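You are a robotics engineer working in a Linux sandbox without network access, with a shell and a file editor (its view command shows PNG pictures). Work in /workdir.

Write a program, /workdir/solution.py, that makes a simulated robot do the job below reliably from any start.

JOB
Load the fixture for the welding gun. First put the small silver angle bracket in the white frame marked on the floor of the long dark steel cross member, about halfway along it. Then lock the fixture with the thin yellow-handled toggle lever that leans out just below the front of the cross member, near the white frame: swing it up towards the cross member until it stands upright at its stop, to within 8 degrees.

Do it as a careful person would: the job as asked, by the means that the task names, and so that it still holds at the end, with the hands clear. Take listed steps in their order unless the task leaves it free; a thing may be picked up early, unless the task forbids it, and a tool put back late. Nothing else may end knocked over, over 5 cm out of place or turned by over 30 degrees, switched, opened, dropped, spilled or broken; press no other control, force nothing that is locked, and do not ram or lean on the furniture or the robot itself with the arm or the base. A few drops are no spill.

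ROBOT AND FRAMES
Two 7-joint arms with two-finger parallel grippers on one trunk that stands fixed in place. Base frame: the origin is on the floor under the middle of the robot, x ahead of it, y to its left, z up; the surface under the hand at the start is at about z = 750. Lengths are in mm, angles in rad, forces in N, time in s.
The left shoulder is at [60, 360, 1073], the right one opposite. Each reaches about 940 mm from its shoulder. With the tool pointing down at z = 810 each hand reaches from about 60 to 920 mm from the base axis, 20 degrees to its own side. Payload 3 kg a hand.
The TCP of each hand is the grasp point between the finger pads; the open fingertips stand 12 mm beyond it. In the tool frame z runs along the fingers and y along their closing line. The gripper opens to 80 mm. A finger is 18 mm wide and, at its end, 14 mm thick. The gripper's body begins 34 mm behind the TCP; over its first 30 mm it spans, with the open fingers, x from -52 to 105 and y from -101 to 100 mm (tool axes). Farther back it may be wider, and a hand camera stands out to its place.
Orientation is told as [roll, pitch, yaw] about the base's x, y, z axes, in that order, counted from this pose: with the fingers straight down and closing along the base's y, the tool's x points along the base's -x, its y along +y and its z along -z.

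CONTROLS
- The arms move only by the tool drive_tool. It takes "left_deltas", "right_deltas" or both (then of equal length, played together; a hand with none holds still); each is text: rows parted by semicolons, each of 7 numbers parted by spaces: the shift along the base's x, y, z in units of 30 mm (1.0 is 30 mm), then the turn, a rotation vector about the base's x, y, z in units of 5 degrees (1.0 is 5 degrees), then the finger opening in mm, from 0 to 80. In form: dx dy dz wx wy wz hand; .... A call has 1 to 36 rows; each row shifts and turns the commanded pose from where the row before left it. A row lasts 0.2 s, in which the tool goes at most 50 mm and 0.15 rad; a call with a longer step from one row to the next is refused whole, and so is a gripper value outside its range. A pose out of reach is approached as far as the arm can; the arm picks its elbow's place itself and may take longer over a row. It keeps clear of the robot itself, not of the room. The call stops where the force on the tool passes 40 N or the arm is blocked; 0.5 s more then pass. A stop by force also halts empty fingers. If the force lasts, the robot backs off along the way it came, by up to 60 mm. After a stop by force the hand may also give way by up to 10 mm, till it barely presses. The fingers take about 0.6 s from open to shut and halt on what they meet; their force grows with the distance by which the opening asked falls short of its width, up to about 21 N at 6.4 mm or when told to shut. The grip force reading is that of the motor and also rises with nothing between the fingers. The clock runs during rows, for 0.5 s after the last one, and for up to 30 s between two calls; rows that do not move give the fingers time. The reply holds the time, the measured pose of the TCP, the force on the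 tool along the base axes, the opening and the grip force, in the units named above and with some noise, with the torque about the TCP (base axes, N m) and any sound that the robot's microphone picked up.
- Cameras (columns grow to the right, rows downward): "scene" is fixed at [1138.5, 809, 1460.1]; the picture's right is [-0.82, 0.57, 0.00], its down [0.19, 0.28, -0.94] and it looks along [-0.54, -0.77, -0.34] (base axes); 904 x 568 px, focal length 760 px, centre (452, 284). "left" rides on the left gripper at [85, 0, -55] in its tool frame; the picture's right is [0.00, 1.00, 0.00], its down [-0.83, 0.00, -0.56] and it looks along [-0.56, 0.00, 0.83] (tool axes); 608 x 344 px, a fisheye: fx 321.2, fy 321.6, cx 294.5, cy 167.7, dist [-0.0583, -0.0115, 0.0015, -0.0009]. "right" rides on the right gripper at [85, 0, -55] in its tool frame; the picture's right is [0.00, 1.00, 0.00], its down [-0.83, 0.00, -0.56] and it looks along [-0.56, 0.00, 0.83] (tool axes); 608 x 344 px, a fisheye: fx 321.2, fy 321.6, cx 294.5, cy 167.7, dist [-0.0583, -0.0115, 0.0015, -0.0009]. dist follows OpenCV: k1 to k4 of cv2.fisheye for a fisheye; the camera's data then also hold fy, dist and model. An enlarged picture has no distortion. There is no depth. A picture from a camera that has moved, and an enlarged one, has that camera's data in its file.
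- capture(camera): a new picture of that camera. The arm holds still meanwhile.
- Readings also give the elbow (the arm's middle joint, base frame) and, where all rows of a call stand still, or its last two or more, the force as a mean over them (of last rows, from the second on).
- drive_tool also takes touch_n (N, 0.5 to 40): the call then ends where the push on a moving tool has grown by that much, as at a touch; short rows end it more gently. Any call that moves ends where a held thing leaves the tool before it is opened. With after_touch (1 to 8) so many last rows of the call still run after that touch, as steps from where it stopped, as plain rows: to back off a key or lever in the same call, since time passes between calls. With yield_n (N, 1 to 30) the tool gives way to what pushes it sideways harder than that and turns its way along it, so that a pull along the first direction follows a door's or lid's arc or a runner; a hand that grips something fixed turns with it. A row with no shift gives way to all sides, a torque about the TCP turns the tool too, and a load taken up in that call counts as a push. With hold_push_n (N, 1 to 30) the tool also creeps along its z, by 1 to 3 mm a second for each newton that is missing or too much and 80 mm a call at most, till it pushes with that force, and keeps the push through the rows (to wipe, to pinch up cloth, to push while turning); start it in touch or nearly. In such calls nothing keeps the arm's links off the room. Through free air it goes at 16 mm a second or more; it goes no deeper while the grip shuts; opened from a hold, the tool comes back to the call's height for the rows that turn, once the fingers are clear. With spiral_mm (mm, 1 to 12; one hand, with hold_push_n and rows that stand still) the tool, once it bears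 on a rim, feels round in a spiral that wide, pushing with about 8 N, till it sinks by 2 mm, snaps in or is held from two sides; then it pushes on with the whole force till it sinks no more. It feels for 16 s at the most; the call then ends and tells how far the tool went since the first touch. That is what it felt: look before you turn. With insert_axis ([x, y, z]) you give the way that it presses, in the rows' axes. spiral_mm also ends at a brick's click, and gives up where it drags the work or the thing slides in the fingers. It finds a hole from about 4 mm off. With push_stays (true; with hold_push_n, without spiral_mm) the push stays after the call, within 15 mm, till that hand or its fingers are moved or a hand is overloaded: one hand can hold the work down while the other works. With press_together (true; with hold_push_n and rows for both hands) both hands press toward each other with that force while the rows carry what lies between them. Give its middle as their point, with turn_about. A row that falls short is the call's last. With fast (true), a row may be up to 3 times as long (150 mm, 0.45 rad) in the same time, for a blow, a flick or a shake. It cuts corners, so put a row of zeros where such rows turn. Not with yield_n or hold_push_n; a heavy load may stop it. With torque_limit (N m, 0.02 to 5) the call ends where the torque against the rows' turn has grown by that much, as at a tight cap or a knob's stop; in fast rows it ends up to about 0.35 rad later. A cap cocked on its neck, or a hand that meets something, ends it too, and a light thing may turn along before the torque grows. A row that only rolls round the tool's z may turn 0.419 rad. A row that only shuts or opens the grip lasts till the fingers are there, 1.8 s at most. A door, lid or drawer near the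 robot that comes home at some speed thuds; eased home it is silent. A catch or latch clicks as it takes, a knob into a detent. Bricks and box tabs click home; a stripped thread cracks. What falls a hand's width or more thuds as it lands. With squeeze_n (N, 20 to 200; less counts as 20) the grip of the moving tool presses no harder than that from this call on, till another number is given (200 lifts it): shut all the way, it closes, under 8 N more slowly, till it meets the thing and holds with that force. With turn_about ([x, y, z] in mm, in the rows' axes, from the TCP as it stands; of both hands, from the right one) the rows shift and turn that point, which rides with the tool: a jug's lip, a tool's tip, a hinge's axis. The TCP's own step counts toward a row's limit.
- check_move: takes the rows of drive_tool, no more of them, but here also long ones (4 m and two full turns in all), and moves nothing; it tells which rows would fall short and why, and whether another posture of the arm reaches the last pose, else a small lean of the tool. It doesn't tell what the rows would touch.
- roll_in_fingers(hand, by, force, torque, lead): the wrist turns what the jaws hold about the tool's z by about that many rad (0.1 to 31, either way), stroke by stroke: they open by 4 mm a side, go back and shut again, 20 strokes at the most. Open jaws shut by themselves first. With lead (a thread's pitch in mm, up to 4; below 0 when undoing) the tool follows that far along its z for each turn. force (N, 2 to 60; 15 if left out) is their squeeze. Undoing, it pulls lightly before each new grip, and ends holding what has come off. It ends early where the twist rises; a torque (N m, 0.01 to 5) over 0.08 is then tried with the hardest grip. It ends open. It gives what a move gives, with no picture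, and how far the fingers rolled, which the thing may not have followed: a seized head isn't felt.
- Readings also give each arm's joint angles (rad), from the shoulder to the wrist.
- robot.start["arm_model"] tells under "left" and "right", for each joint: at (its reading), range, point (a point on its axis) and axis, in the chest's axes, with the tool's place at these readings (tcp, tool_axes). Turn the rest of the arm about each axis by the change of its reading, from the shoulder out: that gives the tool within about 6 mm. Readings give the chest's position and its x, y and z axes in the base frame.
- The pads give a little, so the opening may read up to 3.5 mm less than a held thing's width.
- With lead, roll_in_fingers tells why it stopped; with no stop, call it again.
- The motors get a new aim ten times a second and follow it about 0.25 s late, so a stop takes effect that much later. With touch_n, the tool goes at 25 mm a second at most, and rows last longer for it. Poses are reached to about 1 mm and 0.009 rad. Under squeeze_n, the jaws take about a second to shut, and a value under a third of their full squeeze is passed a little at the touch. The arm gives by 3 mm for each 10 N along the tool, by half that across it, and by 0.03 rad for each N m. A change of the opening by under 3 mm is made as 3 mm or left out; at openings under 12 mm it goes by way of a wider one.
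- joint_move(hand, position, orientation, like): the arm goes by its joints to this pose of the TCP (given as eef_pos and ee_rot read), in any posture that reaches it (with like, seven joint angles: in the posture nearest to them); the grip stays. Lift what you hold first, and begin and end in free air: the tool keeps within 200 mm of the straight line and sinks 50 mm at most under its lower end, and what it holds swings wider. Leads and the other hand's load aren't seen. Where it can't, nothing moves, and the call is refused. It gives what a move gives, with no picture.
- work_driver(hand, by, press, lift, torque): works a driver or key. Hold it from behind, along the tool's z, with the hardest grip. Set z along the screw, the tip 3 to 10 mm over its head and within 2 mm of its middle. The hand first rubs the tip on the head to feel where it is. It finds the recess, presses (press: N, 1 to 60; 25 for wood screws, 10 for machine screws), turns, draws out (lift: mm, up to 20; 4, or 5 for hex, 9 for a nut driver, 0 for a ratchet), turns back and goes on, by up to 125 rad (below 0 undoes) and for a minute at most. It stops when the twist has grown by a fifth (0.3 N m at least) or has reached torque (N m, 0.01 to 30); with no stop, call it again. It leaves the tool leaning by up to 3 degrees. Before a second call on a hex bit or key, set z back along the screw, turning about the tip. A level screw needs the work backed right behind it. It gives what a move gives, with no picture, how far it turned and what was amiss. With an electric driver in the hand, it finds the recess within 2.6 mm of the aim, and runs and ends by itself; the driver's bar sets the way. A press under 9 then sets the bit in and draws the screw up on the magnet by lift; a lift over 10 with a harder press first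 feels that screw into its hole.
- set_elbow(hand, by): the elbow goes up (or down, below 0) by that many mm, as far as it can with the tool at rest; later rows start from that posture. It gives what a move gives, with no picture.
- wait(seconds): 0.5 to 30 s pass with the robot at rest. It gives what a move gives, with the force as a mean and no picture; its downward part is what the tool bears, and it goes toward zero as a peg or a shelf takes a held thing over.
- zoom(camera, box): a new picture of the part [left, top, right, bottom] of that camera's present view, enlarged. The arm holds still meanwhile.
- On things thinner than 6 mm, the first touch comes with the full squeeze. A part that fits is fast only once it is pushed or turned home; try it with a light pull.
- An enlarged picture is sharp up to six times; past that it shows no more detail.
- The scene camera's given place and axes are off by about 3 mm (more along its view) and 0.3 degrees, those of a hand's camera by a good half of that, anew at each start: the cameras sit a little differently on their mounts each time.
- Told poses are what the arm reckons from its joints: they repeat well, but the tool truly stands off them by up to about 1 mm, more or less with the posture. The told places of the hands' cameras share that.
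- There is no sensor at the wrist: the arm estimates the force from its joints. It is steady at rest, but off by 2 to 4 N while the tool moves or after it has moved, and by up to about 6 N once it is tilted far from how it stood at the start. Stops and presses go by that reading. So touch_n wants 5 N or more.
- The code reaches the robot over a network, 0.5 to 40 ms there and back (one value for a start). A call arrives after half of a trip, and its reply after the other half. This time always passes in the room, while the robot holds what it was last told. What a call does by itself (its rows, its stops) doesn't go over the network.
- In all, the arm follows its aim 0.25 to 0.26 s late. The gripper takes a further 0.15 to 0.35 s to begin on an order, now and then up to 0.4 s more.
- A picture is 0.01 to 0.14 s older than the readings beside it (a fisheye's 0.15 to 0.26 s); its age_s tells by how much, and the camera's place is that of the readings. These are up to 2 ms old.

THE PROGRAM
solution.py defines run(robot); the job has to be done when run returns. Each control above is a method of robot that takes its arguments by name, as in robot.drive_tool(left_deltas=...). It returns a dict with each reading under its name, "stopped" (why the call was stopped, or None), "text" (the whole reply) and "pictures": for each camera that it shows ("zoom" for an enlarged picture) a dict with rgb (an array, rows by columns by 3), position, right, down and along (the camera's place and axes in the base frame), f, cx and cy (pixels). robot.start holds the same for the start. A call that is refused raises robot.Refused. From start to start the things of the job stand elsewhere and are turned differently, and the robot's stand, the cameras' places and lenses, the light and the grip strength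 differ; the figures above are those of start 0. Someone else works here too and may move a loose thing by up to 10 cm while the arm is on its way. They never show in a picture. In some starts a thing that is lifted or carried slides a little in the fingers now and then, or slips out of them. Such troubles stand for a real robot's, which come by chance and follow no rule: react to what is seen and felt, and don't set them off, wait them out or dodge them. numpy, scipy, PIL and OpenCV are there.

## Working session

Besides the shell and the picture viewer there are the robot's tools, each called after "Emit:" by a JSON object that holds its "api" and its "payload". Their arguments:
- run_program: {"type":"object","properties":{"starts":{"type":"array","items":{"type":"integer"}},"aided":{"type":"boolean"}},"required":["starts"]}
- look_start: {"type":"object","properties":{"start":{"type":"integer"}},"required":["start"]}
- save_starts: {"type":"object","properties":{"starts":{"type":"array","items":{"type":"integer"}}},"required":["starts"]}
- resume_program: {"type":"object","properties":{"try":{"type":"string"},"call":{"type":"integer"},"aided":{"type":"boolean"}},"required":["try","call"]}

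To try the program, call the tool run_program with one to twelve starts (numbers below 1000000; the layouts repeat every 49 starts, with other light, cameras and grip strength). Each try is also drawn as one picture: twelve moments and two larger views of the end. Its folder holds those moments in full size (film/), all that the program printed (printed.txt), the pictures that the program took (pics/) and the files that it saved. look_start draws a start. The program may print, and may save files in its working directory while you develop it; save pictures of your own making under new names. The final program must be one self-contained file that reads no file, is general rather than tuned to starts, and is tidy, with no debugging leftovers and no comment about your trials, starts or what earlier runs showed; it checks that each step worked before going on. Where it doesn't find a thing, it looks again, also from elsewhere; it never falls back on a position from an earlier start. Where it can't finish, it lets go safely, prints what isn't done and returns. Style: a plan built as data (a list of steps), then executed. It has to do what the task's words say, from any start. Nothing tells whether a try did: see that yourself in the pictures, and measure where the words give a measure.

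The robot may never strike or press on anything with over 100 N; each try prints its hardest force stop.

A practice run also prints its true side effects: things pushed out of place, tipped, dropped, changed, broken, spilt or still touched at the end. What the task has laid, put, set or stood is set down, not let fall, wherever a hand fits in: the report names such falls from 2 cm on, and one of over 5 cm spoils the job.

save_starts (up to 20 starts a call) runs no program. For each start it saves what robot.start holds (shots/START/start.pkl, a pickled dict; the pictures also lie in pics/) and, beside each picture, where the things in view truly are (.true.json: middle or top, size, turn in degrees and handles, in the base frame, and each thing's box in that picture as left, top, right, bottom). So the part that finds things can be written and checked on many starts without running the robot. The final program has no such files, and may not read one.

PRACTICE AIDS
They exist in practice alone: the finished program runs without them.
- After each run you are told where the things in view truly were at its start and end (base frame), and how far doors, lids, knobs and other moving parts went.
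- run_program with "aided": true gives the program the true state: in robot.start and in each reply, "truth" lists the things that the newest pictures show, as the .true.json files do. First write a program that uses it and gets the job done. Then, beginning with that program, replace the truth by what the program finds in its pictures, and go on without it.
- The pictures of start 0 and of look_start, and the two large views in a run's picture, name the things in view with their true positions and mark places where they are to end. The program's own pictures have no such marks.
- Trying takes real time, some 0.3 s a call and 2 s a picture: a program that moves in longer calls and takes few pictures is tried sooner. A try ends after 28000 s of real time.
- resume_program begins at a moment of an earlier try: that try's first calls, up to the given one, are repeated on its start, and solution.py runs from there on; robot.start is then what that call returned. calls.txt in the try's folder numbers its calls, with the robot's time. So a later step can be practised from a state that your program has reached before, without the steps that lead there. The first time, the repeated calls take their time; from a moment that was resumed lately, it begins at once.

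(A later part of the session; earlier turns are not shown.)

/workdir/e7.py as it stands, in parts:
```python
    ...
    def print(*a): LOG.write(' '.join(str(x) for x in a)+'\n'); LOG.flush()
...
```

```bash
cd /workdir && cat > last.sh <<'E'
#!/bin/bash
# last.sh RUN [maxlines] [grep -v pattern]
for d in $(ls -d runs/$1_*); do echo "== $d"; grep -v -E "${3:-^$}" $d/log.txt | cut -c1-175 | head -${2:-30}; done
E
awk '$2>72 && $2<102' runs/016_start1/calls.txt | tr '\n' ';'
cat > solution.py <<'E'
def run(robot):
    s=robot.start; print(s['left_eef_pos'],s['left_opening'],s['left_joint angles'])
    robot.capture(camera='left'); robot.capture(camera='scene')
E
```

```text
30 73.0 s drive_tool;31 74.3 s drive_tool;32 75.7 s drive_tool;33 76.4 s drive_tool;34 78.8 s drive_tool;35 79.5 s drive_tool;36 80.8 s drive_tool;37 81.0 s check_move;38 84.7 s drive_tool;39 87.3 s drive_tool;40 89.2 s drive_tool;41 90.9 s drive_tool;42 92.9 s drive_tool;43 93.6 s drive_tool;44 93.6 s check_move;45 98.9 s drive_tool;46 100.2 s joint_move;47 101.6 s drive_tool;48 101.6 s capture;
```

```bash
cd /workdir && ls && wc -l src/*.py && cat src/a_core.py src/b_models.py
```

```text
dv.py
e1.py
e2.py
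e3.py
e4.py
e5.py
e6.py
e7.py
kin.py
last.sh
lib.py
mk.sh
mkdev.sh
pics
runs
sheet.py
shots
solution.py
src
start0
t1.py
t10.py
t11.py
t12.py
t13.py
t14.py
t15.py
t2.py
t3.py
t4.py
t5.py
t6.py
t7.py
t8.py
t9.py
tab.py
v
x1.py
  105 src/a_core.py
   52 src/b_models.py
  133 src/c_vision.py
  107 src/d_table.py
  120 src/e_arm.py
   41 src/f_grips.py
  434 src/g_job.py
   63 src/z_dev.py
 1055 total
"""Load the welding fixture: set the angle bracket in the white frame, then lock the toggle lever.

Lengths are in mm and angles in degrees. A pose is a 4 x 4 matrix in the base frame.
"""
from collections import namedtuple
from functools import lru_cache

import cv2
import numpy as np
from scipy.spatial.transform import Rotation

# ---------------------------------------------------------------- geometry

X, Y, Z = np.eye(3)


def shift(x=0.0, y=0.0, z=0.0):
    pose = np.eye(4)
    pose[:3, 3] = x, y, z
    return pose


def turn(axis, angle):
    pose = np.eye(4)
    pose[:3, :3] = Rotation.from_rotvec(np.radians(angle) * np.asarray(axis, float)).as_matrix()
    return pose


def at(point, pose):
    """The pose with its origin put at the point."""
    pose = pose.copy()
    pose[:3, 3] = point
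    return pose


def carry(pose, points):
    return np.asarray(points, float) @ pose[:3, :3].T + pose[:3, 3]


def inverse(pose):
    return np.linalg.inv(pose)


def heading(pose):
    return np.degrees(np.arctan2(-pose[0, 1], pose[1, 1]))


def gap(a, b):
    """Distance and angle between two poses."""
    angle = Rotation.from_matrix(a[:3, :3] @ b[:3, :3].T).magnitude()
    return np.linalg.norm(a[:3, 3] - b[:3, 3]), np.degrees(angle)


def unit(v):
    return v / (np.linalg.norm(v, axis=-1, keepdims=True) + 1e-9)


class Shape:
    """Convex prisms and painted lines, with points spread along their edges."""

    def __init__(self, prisms=(), lines=(), spacing=2.5):
        self.solids, edges = [], list(lines)
        for base, rise in prisms:
            base, rise = np.array(base, float), np.array(rise, float)
            ahead = np.roll(base, -1, axis=0)
            edges += [*zip(base, ahead), *zip(base + rise, ahead + rise), *zip(base, base + rise)]
            normals = unit(np.vstack([np.cross(ahead - base, rise), rise, rise]))
            anchors = np.vstack([base, base[0], base[0] + rise])
            normals *= np.sign(np.sum(normals * (anchors - base.mean(0) - rise / 2), 1))[:, None]
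            self.solids.append((normals, np.sum(normals * anchors, 1)))
        self.corners = np.array(edges, float).reshape(-1, 3)
        points, steps = [], []
        for a, b in np.array(edges, float):
            n = int(round(np.linalg.norm(b - a) / spacing))
            if n > 1:
                points += [a + (b - a) * (i + 0.5) / n for i in range(n)]
                steps += [(b - a) / n] * n
        self.points, self.steps = np.array(points), np.array(steps)

    def hides(self, points, eye):
        """Which points lie behind a solid as seen from the eye, all in the shape's own frame."""
        hidden = np.zeros(len(points), bool)
        for normals, offsets in self.solids:
            rate = (eye - points) @ normals.T + 1e-9
            crossing = (offsets - 0.1 - points @ normals.T) / rate
            enter = np.where(rate < 0, crossing, 0).max(1)
            hidden |= enter < np.where(rate > 0, crossing, 1).min(1)
        return hidden

    def contains(self, points):
        return any(np.all(points @ normals.T < offsets, axis=1).any() for normals, offsets in self.solids)


def box(xs, ys, zs):
    base = [(xs[0], ys[0]), (xs[1], ys[0]), (xs[1], ys[1]), (xs[0], ys[1])]
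    return [(x, y, zs[0]) for x, y in base], (0, 0, zs[1] - zs[0])


def loop(points):
    return list(zip(points, np.roll(points, -1, axis=0)))


def circle(radius, corners):
    angles = np.linspace(0, 2 * np.pi, corners, endpoint=False)
    return radius * np.c_[np.cos(angles), np.sin(angles)]


# ---------------------------------------------------------------- what the things look like

TABLE_Z = 750.0

# The bracket's origin is the middle of its foot's underside; x runs from the toe to the upright.
FOOT = [(20.1, -25), (20.1, 25), (-16, 25), (-22, 19.3), (-22, -19.3), (-16, -25)]
UPRIGHT = [(-25, 0), (25, 0), (25, 34), (16, 44), (-16, 44), (-25, 34)]
BRACKET = Shape(
    prisms=[([(x, y, 0) for x, y in FOOT], 1.9 * Z),
            ([(20.1, y, z) for y, z in UPRIGHT], 1.9 * X),
            ([(20.1, y, 28 + z) for y, z in circle(7.5, 6)], -7 * X)],
    lines=[line for x in (13.1, 22) for line in loop([(x, y, 28 + z) for y, z in circle(4, 6)])])
BRACKET_MIDDLE = np.array([8.0, 0.0, 14.0])
RESTING = [np.eye(4), turn(Y, 90), turn(X, 90), turn(X, -90), turn(Y, -135)]
LEGS_SWAPPED = shift(22) @ turn(unit(Z - X), 180) @ shift(-22)

# The frame's origin is where the bracket's origin belongs; its thick bar marks the upright's side.
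FRAME = Shape(lines=[line for outline in (
    [(-28, -31), (34, -31), (34, 31), (-28, 31)],
    [(-25.5, -28.5), (26.5, -28.5), (26.5, 28.5), (-25.5, 28.5)],
    *(circle(radius, 14) + (0, side) for radius in (11.2, 14) for side in (-50, 50)),
) for line in loop([(x, y, 0) for x, y in outline])])

# The lever's origin is its pivot; z runs along the handle and y along the pivot's axis.
HANDLE = Shape([box((-5.5, 5.5), (-7.5, 7.5), (20, 68))])
LEVER_FROM_FRAME = np.array([-165.0, -105.0, -90.0])


def fixture_height(x, y):
    """Upper bound of the fixture round the frame, in the frame's own axes."""
    wall = np.where((y > -79) & (y < 51), 33.0, 49.0)
    floor = np.where(np.abs(y + 14) < 115, 0.0, 150.0)
    return np.select([x < -325, x < -88, x < -70, x < 70], [-np.inf, -20.0, wall, floor], 60.0)


DOWN = np.diag([-1.0, 1.0, -1.0, 1.0])
CAMERA_MOUNT = [box((20, 105), (-25, 25), (-75, -34)), box((-52, -20), (-17, 17), (-82, -46))]
WRIST = [box((-42, 42), (-42, 42), (-270, -110))]


@lru_cache(maxsize=None)
def hand_shape(opening, whole=True):
    """Fingers and palm in the tool's frame; whole adds the camera mount and the wrist."""
    parts = [box((-21, 21), (-101, 101), (-110, -34))]
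    for side in (-1, 1):
        inner = opening / 2
        parts.append(box((-9, 9), (side * inner, side * (inner + 14)), (-12, 12)))
        link = [(inner, -12), (inner + 14, -8), (inner + 38, -34), (inner + 14, -34)]
        parts.append(([(-9, side * y, z) for y, z in link], 18 * X))
    return Shape(parts + (CAMERA_MOUNT + WRIST if whole else []))
```

```bash
cd /workdir && cat src/c_vision.py src/d_table.py
```

```text
# ---------------------------------------------------------------- fitting shapes to pictures

class View:
    """A picture with its camera, and the fingers that may hide something in it."""

    def __init__(self, picture, fingers=None):
        self.rgb = np.ascontiguousarray(picture["rgb"])
        self.eye = np.array(picture["position"], float)
        self.axes = np.array([picture["right"], picture["down"], picture["along"]], float)
        self.focal = np.array([picture["f"], picture.get("fy", picture["f"])], float)
        self.centre = np.array([picture["cx"], picture["cy"]], float)
        self.fisheye = picture["dist"] if picture.get("model") == "fisheye" else None
        self.size = np.array(self.rgb.shape[1::-1])
        self.fingers = fingers
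        self.grains = {}

    def project(self, points):
        local = (np.asarray(points, float) - self.eye) @ self.axes.T
        if self.fisheye is None:
            return self.centre + self.focal * local[..., :2] / np.maximum(local[..., 2:], 1e-3)
        angle = np.arctan2(np.linalg.norm(local[..., :2], axis=-1, keepdims=True), local[..., 2:])
        angle = np.minimum(angle, 1.4)
        bent = angle * (1 + sum(k * angle ** (2 * i + 2) for i, k in enumerate(self.fisheye)))
        return self.centre + self.focal * bent * unit(local[..., :2])

    def pixels_per_mm(self, point):
        return self.focal[0] / np.linalg.norm(np.asarray(point) - self.eye)

    def sees(self, points):
        pixels = self.project(points)
        seen = np.all((pixels > 2) & (pixels < self.size - 3), axis=-1)
        if self.fingers:
            tool, shape = self.fingers
            seen &= ~shape.hides(carry(inverse(tool), points), carry(inverse(tool), self.eye))
        return seen

    def sample(self, image, pixels):
        return cv2.remap(image, pixels.astype(np.float32), None, cv2.INTER_LINEAR)

    def grain(self, blur):
        """Edge strength (0 to 1) and direction as a doubled angle, spread over blur pixels."""
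        blur = 2 ** (round(2 * np.log2(blur)) / 2) if blur > 0.7 else 0
        if 0 not in self.grains:
            image = cv2.GaussianBlur(np.sqrt(self.rgb.astype(np.float32)), (0, 0), 0.9)
            gx, gy = cv2.Sobel(image, -1, 1, 0), cv2.Sobel(image, -1, 0, 1)
            energy = (gx * gx + gy * gy).sum(2)
            weak = 6 * np.median(energy) + 0.3
            around = cv2.dilate(energy, np.ones((3, 3)))
            field = np.dstack([(gx * gx - gy * gy).sum(2), 2 * (gx * gy).sum(2)])
            self.grains[0] = field / (around + weak)[..., None]
        if blur not in self.grains:
            self.grains[blur] = cv2.GaussianBlur(self.grains[0], (0, 0), blur) * np.hypot(1, blur / 1.2)
        return self.grains[blur]

    def edges(self, shape, pose, every=1):
        """The shape's visible edge points, their normals in the picture and their lengths in mm."""
        points, steps = shape.points[::every], shape.steps[::every] @ pose[:3, :3].T
        shown = ~shape.hides(points, carry(inverse(pose), self.eye))
        points = carry(pose, points)
        shown &= self.sees(points)
        points, steps = points[shown], steps[shown]
        along = self.project(points + steps) - self.project(points)
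        lengths = every * np.linalg.norm(along, axis=1) / self.pixels_per_mm(pose[:3, 3])
        return points, unit(along)[:, ::-1] * (1, -1), lengths

    def support(self, pixels, normals, blur):
        """How well the picture bears out edges with these normals, from 0 to 1."""
        if not pixels.size:
            return np.zeros(pixels.shape[:-1])
        field = self.sample(self.grain(blur), pixels)
        nx, ny = normals.T
        match = field[..., 0] * (nx * nx - ny * ny) + field[..., 1] * 2 * nx * ny
        return np.clip(match * np.clip(3 * match / (np.linalg.norm(field, axis=-1) + 1e-6) - 2, 0, 1), 0, 1)


Fit = namedtuple("Fit", "pose share score")
EXPECTED_SUPPORT = 0.35
ANY_WAY, LEVEL, SLIDING = (1, 1, 1, 1, 1, 1), (1, 1, 1, 0, 0, 1), (1, 1, 0, 0, 0, 1)


def rate(shape, pose, views):
    """The share of the shape's edges that the views bear out, and a score to rank poses by."""
    found = total = 0.0
    for view in views:
        points, normals, lengths = view.edges(shape, pose)
        offsets = np.array([-0.7, 0, 0.7])[:, None, None] * normals
        found += view.support(view.project(points) + offsets, normals, 0).max(0) @ lengths
        total += lengths.sum()
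    return Fit(pose, found / max(total, 60), (found - EXPECTED_SUPPORT * total) / len(views))


def refine(shape, pose, views, reach=4.0, free=ANY_WAY):
    """Pull the shape's edges onto those in the views. free: shifts along and turns about x, y, z."""
    free = np.array(free) * (1, 1, 1, 0.04, 0.04, 0.04)
    spread = np.linspace(-2, 2, 13)
    for width in np.geomspace(reach, 0.35, 12):
        pivot = carry(pose, shape.points.mean(0))
        normal, pull = 0.5 * np.eye(6), np.zeros(6)
        for view in views:
            points, normals, lengths = view.edges(shape, pose)
            scale = view.pixels_per_mm(pivot)
            pixels, offsets = view.project(points), spread * max(width * scale, 1.0)
            support = view.support(pixels + offsets[:, None, None] * normals, normals, width * scale / 4)
            belief = support ** 2 * np.exp(-spread ** 2 / 2)[:, None] + 1e-6
            errors = offsets @ belief / belief.sum(0) / scale
            weights = lengths * belief.max(0)
            moves = np.stack([np.sum((view.project(points + d) - pixels) * normals, 1) for d in (X, Y, Z)], 1)
            slopes = np.hstack([moves, np.cross(points - pivot, moves)]) * free / scale
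            normal += slopes.T @ (slopes * weights[:, None])
            pull += slopes.T @ (weights * errors)
        step = 1.3 * free * np.linalg.solve(normal, pull)
        pose = shift(*(pivot + step[:3])) @ turn(step[3:], np.degrees(1)) @ shift(*-pivot) @ pose
    return rate(shape, pose, views)


def search(shape, poses, views, extent, pitch=3.0, keep=24, free=ANY_WAY):
    """Slide each pose by up to the extent along x and y; refine the best and return the winner."""
    xs, ys = (np.arange(-half, half + 0.1, pitch) for half in extent)
    slides = np.array([(x, y, 0) for x in xs for y in ys])
    ranked = []
    for pose in poses:
        scores = np.zeros(len(slides))
        for view in views:
            points, normals, lengths = view.edges(shape, pose, every=2)
            blur = 0.5 * pitch * view.pixels_per_mm(pose[:3, 3])
            support = view.support(view.project(slides[:, None] + points), normals, blur)
            scores += (support - EXPECTED_SUPPORT) @ lengths
        ranked.append((scores.max(), shift(*slides[scores.argmax()]) @ pose))
    ranked.sort(key=lambda entry: -entry[0])
    best = max((refine(shape, pose, views, 1.3 * pitch, free) for _, pose in ranked[:keep]), key=lambda fit: fit.score)
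    return max(best, refine(shape, best.pose, views, 2.0, free), key=lambda fit: fit.score)


def yellow_only(view):
    red, green, blue = cv2.split(view.rgb.astype(np.float32))
    yellow = (np.minimum(red, 1.25 * green) - blue) / (red + green + blue + 30)
    view.rgb = view.rgb * np.clip((yellow - 0.17) / 0.1, 0, 1)[..., None]
    return view


def lying(attitude, spot):
    """The bracket in this attitude with its middle over the spot and its lowest point level with it."""
    pose = at((0, 0, 0), attitude)
    middle, lowest = carry(pose, BRACKET_MIDDLE), carry(pose, BRACKET.corners)[:, 2].min()
    return at((spot[0] - middle[0], spot[1] - middle[1], spot[2] - lowest), pose)


def find_resting(views, spot, extent=(24, 24)):
    """The bracket near the spot, lying on any of its sides."""
    poses = [lying(turn(Z, yaw) @ rest, spot) for rest in RESTING for yaw in range(0, 360, 10)]
    fit = search(BRACKET, poses, views, extent)
    return max(fit, refine(BRACKET, fit.pose @ LEGS_SWAPPED, views), key=lambda fit: fit.score)


def find_leaning(views, spot):
    """The bracket near the spot, propped up on something."""
    leans = [turn(axis, angle) for axis in (X, Y, unit(X + Y), unit(X - Y)) for angle in (-25, 25)]
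    poses = [lying(turn(Z, yaw) @ lean @ rest, spot)
             for rest in RESTING for lean in leans for yaw in range(0, 360, 15)]
    fit = search(BRACKET, poses, views, (18, 18), keep=60)
    return max(fit, refine(BRACKET, fit.pose @ LEGS_SWAPPED, views), key=lambda fit: fit.score)


def grow(mask, cells):
    disc = cv2.getStructuringElement(cv2.MORPH_ELLIPSE, (2 * cells + 1,) * 2)
    return cv2.dilate(mask.astype(np.uint8), disc) > 0


class TableMap:
    """The table seen from above in square cells, sorted by colour."""

    CELL, CORNER, CELLS = 2.0, np.array([140.0, -640.0]), (270, 640)
    MAP_Z = TABLE_Z + 14

    def __init__(self, view):
        self.view = view
        self.places = self.CORNER + self.CELL * np.dstack(np.indices(self.CELLS))
        points = np.dstack([self.places, np.full(self.CELLS, self.MAP_Z)])
        self.seen = ~grow(~view.sees(points.reshape(-1, 3)).reshape(self.CELLS), 8)
        colour = cv2.GaussianBlur(view.sample(view.rgb, view.project(points)).astype(np.float32), (0, 0), 0.6)
        red, green, blue = cv2.split(colour / (colour.sum(2, keepdims=True) + 20))
        cast = np.median((green - blue)[self.seen])
        warmth = green - blue - cast
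        self.blue = self.seen & (warmth < -0.05) & (red < green)
        self.warm = self.seen & (warmth > 0.03)
        self.grey = self.seen & (np.abs(red - green - cast / 2) < 0.06) & (np.abs(warmth) < 0.03)
        self.trays = np.zeros(self.CELLS, np.uint8)
        for outline in cv2.findContours(grow(self.blue, 1).astype(np.uint8), cv2.RETR_EXTERNAL,
                                        cv2.CHAIN_APPROX_SIMPLE)[0]:
            if cv2.contourArea(outline) * self.CELL ** 2 > 8000:
                cv2.fillConvexPoly(self.trays, cv2.convexHull(outline), 1)
        self.trays = self.trays > 0
        self.heights = np.zeros(self.CELLS)

    def cells(self, points):
        index = np.round((points[..., :2] - self.CORNER) / self.CELL).astype(int)
        return np.clip(index, 0, np.array(self.CELLS) - 1)

    def grey_spots(self, first, count=4):
        """Where the bracket may be: patches of grey in a tray, or grey that the first map lacks."""
        fixed = grow(first.grey & ~first.trays | ~first.seen & ~self.trays, 4)
        amount = cv2.GaussianBlur(self.grey.astype(np.float32), (0, 0), 7)
        bulk = cv2.blur(self.grey.astype(np.float32), (61, 61)) > 0.25
        fresh = cv2.GaussianBlur((self.grey & ~fixed).astype(np.float32), (0, 0), 7)
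        weight = np.where(grow(bulk, 10), 0.2 * fresh, fresh + 0.1 * amount)
        for _ in range(count):
            place = self.places.reshape(-1, 2)[weight.argmax()]
            weight[np.linalg.norm(self.places - place, axis=2) < 40] = 0
            yield np.append(place, TABLE_Z + 1.5)

    def measure_heights(self, bracket):
        """Estimate how high everything but the bracket stands; things count as a bit higher than wide."""
        rays = carry(bracket, BRACKET.corners) - self.view.eye
        shadow = self.view.eye + rays * (self.MAP_Z - self.view.eye[2]) / rays[:, 2:]
        own = np.zeros(self.CELLS, np.uint8)
        cv2.fillConvexPoly(own, cv2.convexHull(self.cells(shadow)[:, ::-1].astype(np.int32)), 1)
        things = (self.grey & ~grow(self.trays, 2) | grow(self.warm, 2)) & ~grow(own, 3)
        radii = cv2.distanceTransform(things.astype(np.uint8), cv2.DIST_L2, 3) * self.CELL
        count, labels = cv2.connectedComponents(things.astype(np.uint8))
        self.heights = np.where(self.trays, np.where(grow(~self.trays, 3), 18.0, 3.0), 0.0)
        for label in range(1, count):
            thing = labels == label
            if thing.sum() * self.CELL ** 2 > 300 or self.warm[thing].sum() > 3:
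                self.heights[grow(thing, 1)] = np.clip(2.4 * radii[thing].max(), 24, 110)

    def height(self, points):
        cells = self.cells(points)
        return TABLE_Z + self.heights[cells[..., 0], cells[..., 1]]

    def free_spots(self, near, count=2):
        """Places on the bare table with room round them, not far from the given one."""
        bare = self.seen & (self.heights == 0) & (self.places[..., 0] < 630)
        room = cv2.distanceTransform(bare.astype(np.uint8), cv2.DIST_L2, 5) * self.CELL
        merit = np.minimum(room, 100) - 0.15 * np.linalg.norm(self.places - near, axis=2)
        for _ in range(count):
            place = self.places.reshape(-1, 2)[merit.argmax()]
            merit[np.linalg.norm(self.places - place, axis=2) < 50] = -np.inf
            yield np.append(place, TABLE_Z)
```

```bash
cd /workdir && cat src/e_arm.py src/f_grips.py
```

```text
# ---------------------------------------------------------------- the arms

class Setback(Exception):
    """A step did not work out."""


def tool_pose(point, tilt=0.0, spin=180.0):
    """Fingers leaning forward by the tilt; at a spin of 180 the camera is on their far side."""
    return at(point, turn(Y, -tilt) @ turn(Z, spin) @ DOWN)


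class Arm:
    WRIST_BACK, WRIST_ASIDE, STRETCH = 207.0, 88.0, 717.0
    EASY_POSTURE = [0.4, -0.7, 0.3, 2.4, -0.4, 1.2, -2.3]

    def __init__(self, robot, side):
        self.robot, self.side, self.sign = robot, side, 1 if side == "left" else -1
        self.reading, self.asked = robot.start, 80.0
        self.shoulder = np.add(robot.start["chest position"], robot.start["arm_model"][side]["point"][0])
        self.first_view, self.first_pose = View(robot.start["pictures"][side]), self.pose

    @property
    def pose(self):
        pose = shift(*self.reading[self.side + "_eef_pos"])
        pose[:3, :3] = Rotation.from_euler("xyz", self.reading[self.side + "_ee_rot"]).as_matrix()
        return pose @ DOWN

    @property
    def opening(self):
        return self.reading[self.side + "_opening"]

    def wrist(self, tool):
        """From the shoulder to the point on the tool's axis that the wrist joint circles."""
        return tool[:3, 3] - self.WRIST_BACK * tool[:3, 2] - self.shoulder

    def reaches(self, tool):
        x, y, z = self.wrist(tool) @ tool[:3, :3]
        return np.hypot(z, np.hypot(x, y) - self.WRIST_ASIDE) <= self.STRETCH

    def lean_and_spin(self, tool):
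        """The tool's lean from straight down (a rotation vector) and its spin, inward, from -120 to 240."""
        lean = unit(np.cross(-Z, tool[:3, 2])) * np.degrees(np.arccos(np.clip(-tool[2, 2], -1, 1)))
        spin = -self.sign * heading(turn(-lean, 1) @ tool @ DOWN)
        return lean, (spin + 120) % 360 - 120

    def swing(self, start, end):
        """Poses that lead from start to end, going round the way that the wrist can."""
        (lean0, spin0), (lean1, spin1) = self.lean_and_spin(start), self.lean_and_spin(end)
        parts = np.ceil(abs(spin1 - spin0) / 60) if gap(start, end)[1] > 15 else 1
        return [at((start + share * (end - start))[:3, 3], turn(lean0 + share * (lean1 - lean0), 1)
                   @ turn(Z, -self.sign * (spin0 + share * (spin1 - spin0))) @ DOWN)
                for share in np.arange(1, parts) / max(parts, 1)] + [end]

    def rows(self, poses, stride, angle):
        rows, last = [], self.pose
        for goal in poses:
            for pose in self.swing(last, goal):
                step = (pose - last)[:3, 3]
                spin = Rotation.from_matrix(pose[:3, :3] @ last[:3, :3].T).as_rotvec(degrees=True)
                n = int(np.ceil(max(np.linalg.norm(step) / stride, np.linalg.norm(spin) / angle, 1)))
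                rows += [" ".join(f"{v:.4f}" for v in (*step / n / 30, *spin / n / 5, self.asked))] * n
                last = pose
        return rows

    def still(self, count):
        return [f"0 0 0 0 0 0 {self.asked}"] * count

    def drive(self, rows, **options):
        """Play the rows; returns why the arm stopped, if it did."""
        for first in range(0, len(rows), 36):
            deltas = {self.side + "_deltas": ";".join(rows[first:first + 36])}
            self.reading = self.robot.drive_tool(**deltas, **options)
            if self.reading["stopped"]:
                break
        return self.reading["stopped"]

    def can_move(self, *poses):
        deltas = {self.side + "_deltas": ";".join(self.rows(poses, 1000, 90))}
        try:
            return "fall short" not in self.robot.check_move(**deltas)["text"]
        except self.robot.Refused:
            return False

    def move(self, *poses, stride=45.0, within=6.0):
        """Go through the poses in free air and come to rest at the last."""
        stopped = self.drive(self.rows(poses, stride, 8) + self.still(3))
        distance, angle = gap(self.pose, poses[-1])
        if stopped or distance > within or angle > within:
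            raise Setback(stopped or f"the {self.side} hand fell short of its aim")

    def unwind(self, pose):
        """Go to a pose in free air by the joints, into a posture far from their limits."""
        angles = Rotation.from_matrix((pose @ DOWN)[:3, :3]).as_euler("xyz")
        self.reading = self.robot.joint_move(hand=self.side, position=pose[:3, 3].tolist(),
                                             orientation=angles.tolist(), like=self.EASY_POSTURE)
        self.move(pose)

    def feel(self, pose, force, stride=4.0):
        """Go slowly towards the pose; tells whether the hand touched something on the way."""
        return bool(self.drive(self.rows([pose], stride, 2), touch_n=force))

    def grip(self, opening):
        self.asked = float(opening)
        self.drive(self.still(7))

    def view(self, picture):
        return View(picture, (self.pose, hand_shape(round(max(self.opening, 0)), whole=False)))

    def look(self):
        return self.view(self.robot.capture(camera=self.side)["pictures"][self.side])

    def look_at(self, point, width):
        """An enlarged picture of a field of about this width round the point."""
        point, size = carry(self.first_pose @ inverse(self.pose), point), self.first_view.size
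        half = np.clip(width / 2 * self.first_view.pixels_per_mm(point), 51, size.min() / 2)
        middle = np.clip(self.first_view.project(point), half, size - half)
        field = [int(v) for v in (*(middle - half), *(middle + half))]
        return self.view(self.robot.zoom(camera=self.side, box=field)["pictures"]["zoom"])


# ---------------------------------------------------------------- ways to hold the bracket

Grip = namedtuple("Grip", "tool width depth")
SPARE_OPENING = 22
UPRIGHT_SIDES = np.array([21.0, 0.0, 33.0])
CONTACTS = [(UPRIGHT_SIDES, Y, 50), ((-11, 0, 1), Y, 50), ((17, 0, 5), Y, 50),
            ((21, 20, 24), X, 2), ((21, -20, 24), X, 2)]


def make_grip(contact, attitude, width, depth):
    """The fingertips reach past the contact by the depth; the tool is given in the bracket's frame."""
    return Grip(at(contact, attitude) @ shift(z=depth - 12), width, depth)


def placing_grip(tilt):
    """High on the upright's sides with the hand leaning back, so that it clears the member's wall."""
    return make_grip(UPRIGHT_SIDES, tool_pose((0, 0, 0), tilt), 50, 7)


@lru_cache(maxsize=None)
def all_grips():
    grips = [make_grip(contact, turn(axis, angle) @ turn(Z, spin + 90 * axis[0]) @ DOWN, width, depth)
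             for contact, axis, width in CONTACTS
             for angle in range(0, 360, 10) for spin in (0, 180) for depth in (7, 12)]
    return [grip for grip in grips if not any(
        hand_shape(grip.width + spare).contains(carry(inverse(grip.tool), BRACKET.points))
        for spare in (1, SPARE_OPENING))]


def on_its_toe(lean):
    """The bracket in the frame with its heel raised, set forward by what it slides back as it settles."""
    slide = 0.6 * (33 - 33 * np.cos(np.radians(lean)) + 12 * np.sin(np.radians(lean)))
    return shift(slide - 22) @ turn(Y, -lean) @ shift(22)


# Attitudes from which the bracket settles on its foot when let go, each with its cost.
RELEASES = [(np.eye(4), 0.0), *((turn(Y, lean), cost) for lean, cost in (
    (14, 1.0), (24, 2.0), (30, 3.5), (-15, 1.0), (-30, 3.0), (-45, 8.0), (-58, 12.0))),
    *((turn(X, lean), cost) for lean, cost in ((15, 1.5), (-15, 1.5), (28, 4.0), (-28, 4.0)))]
```

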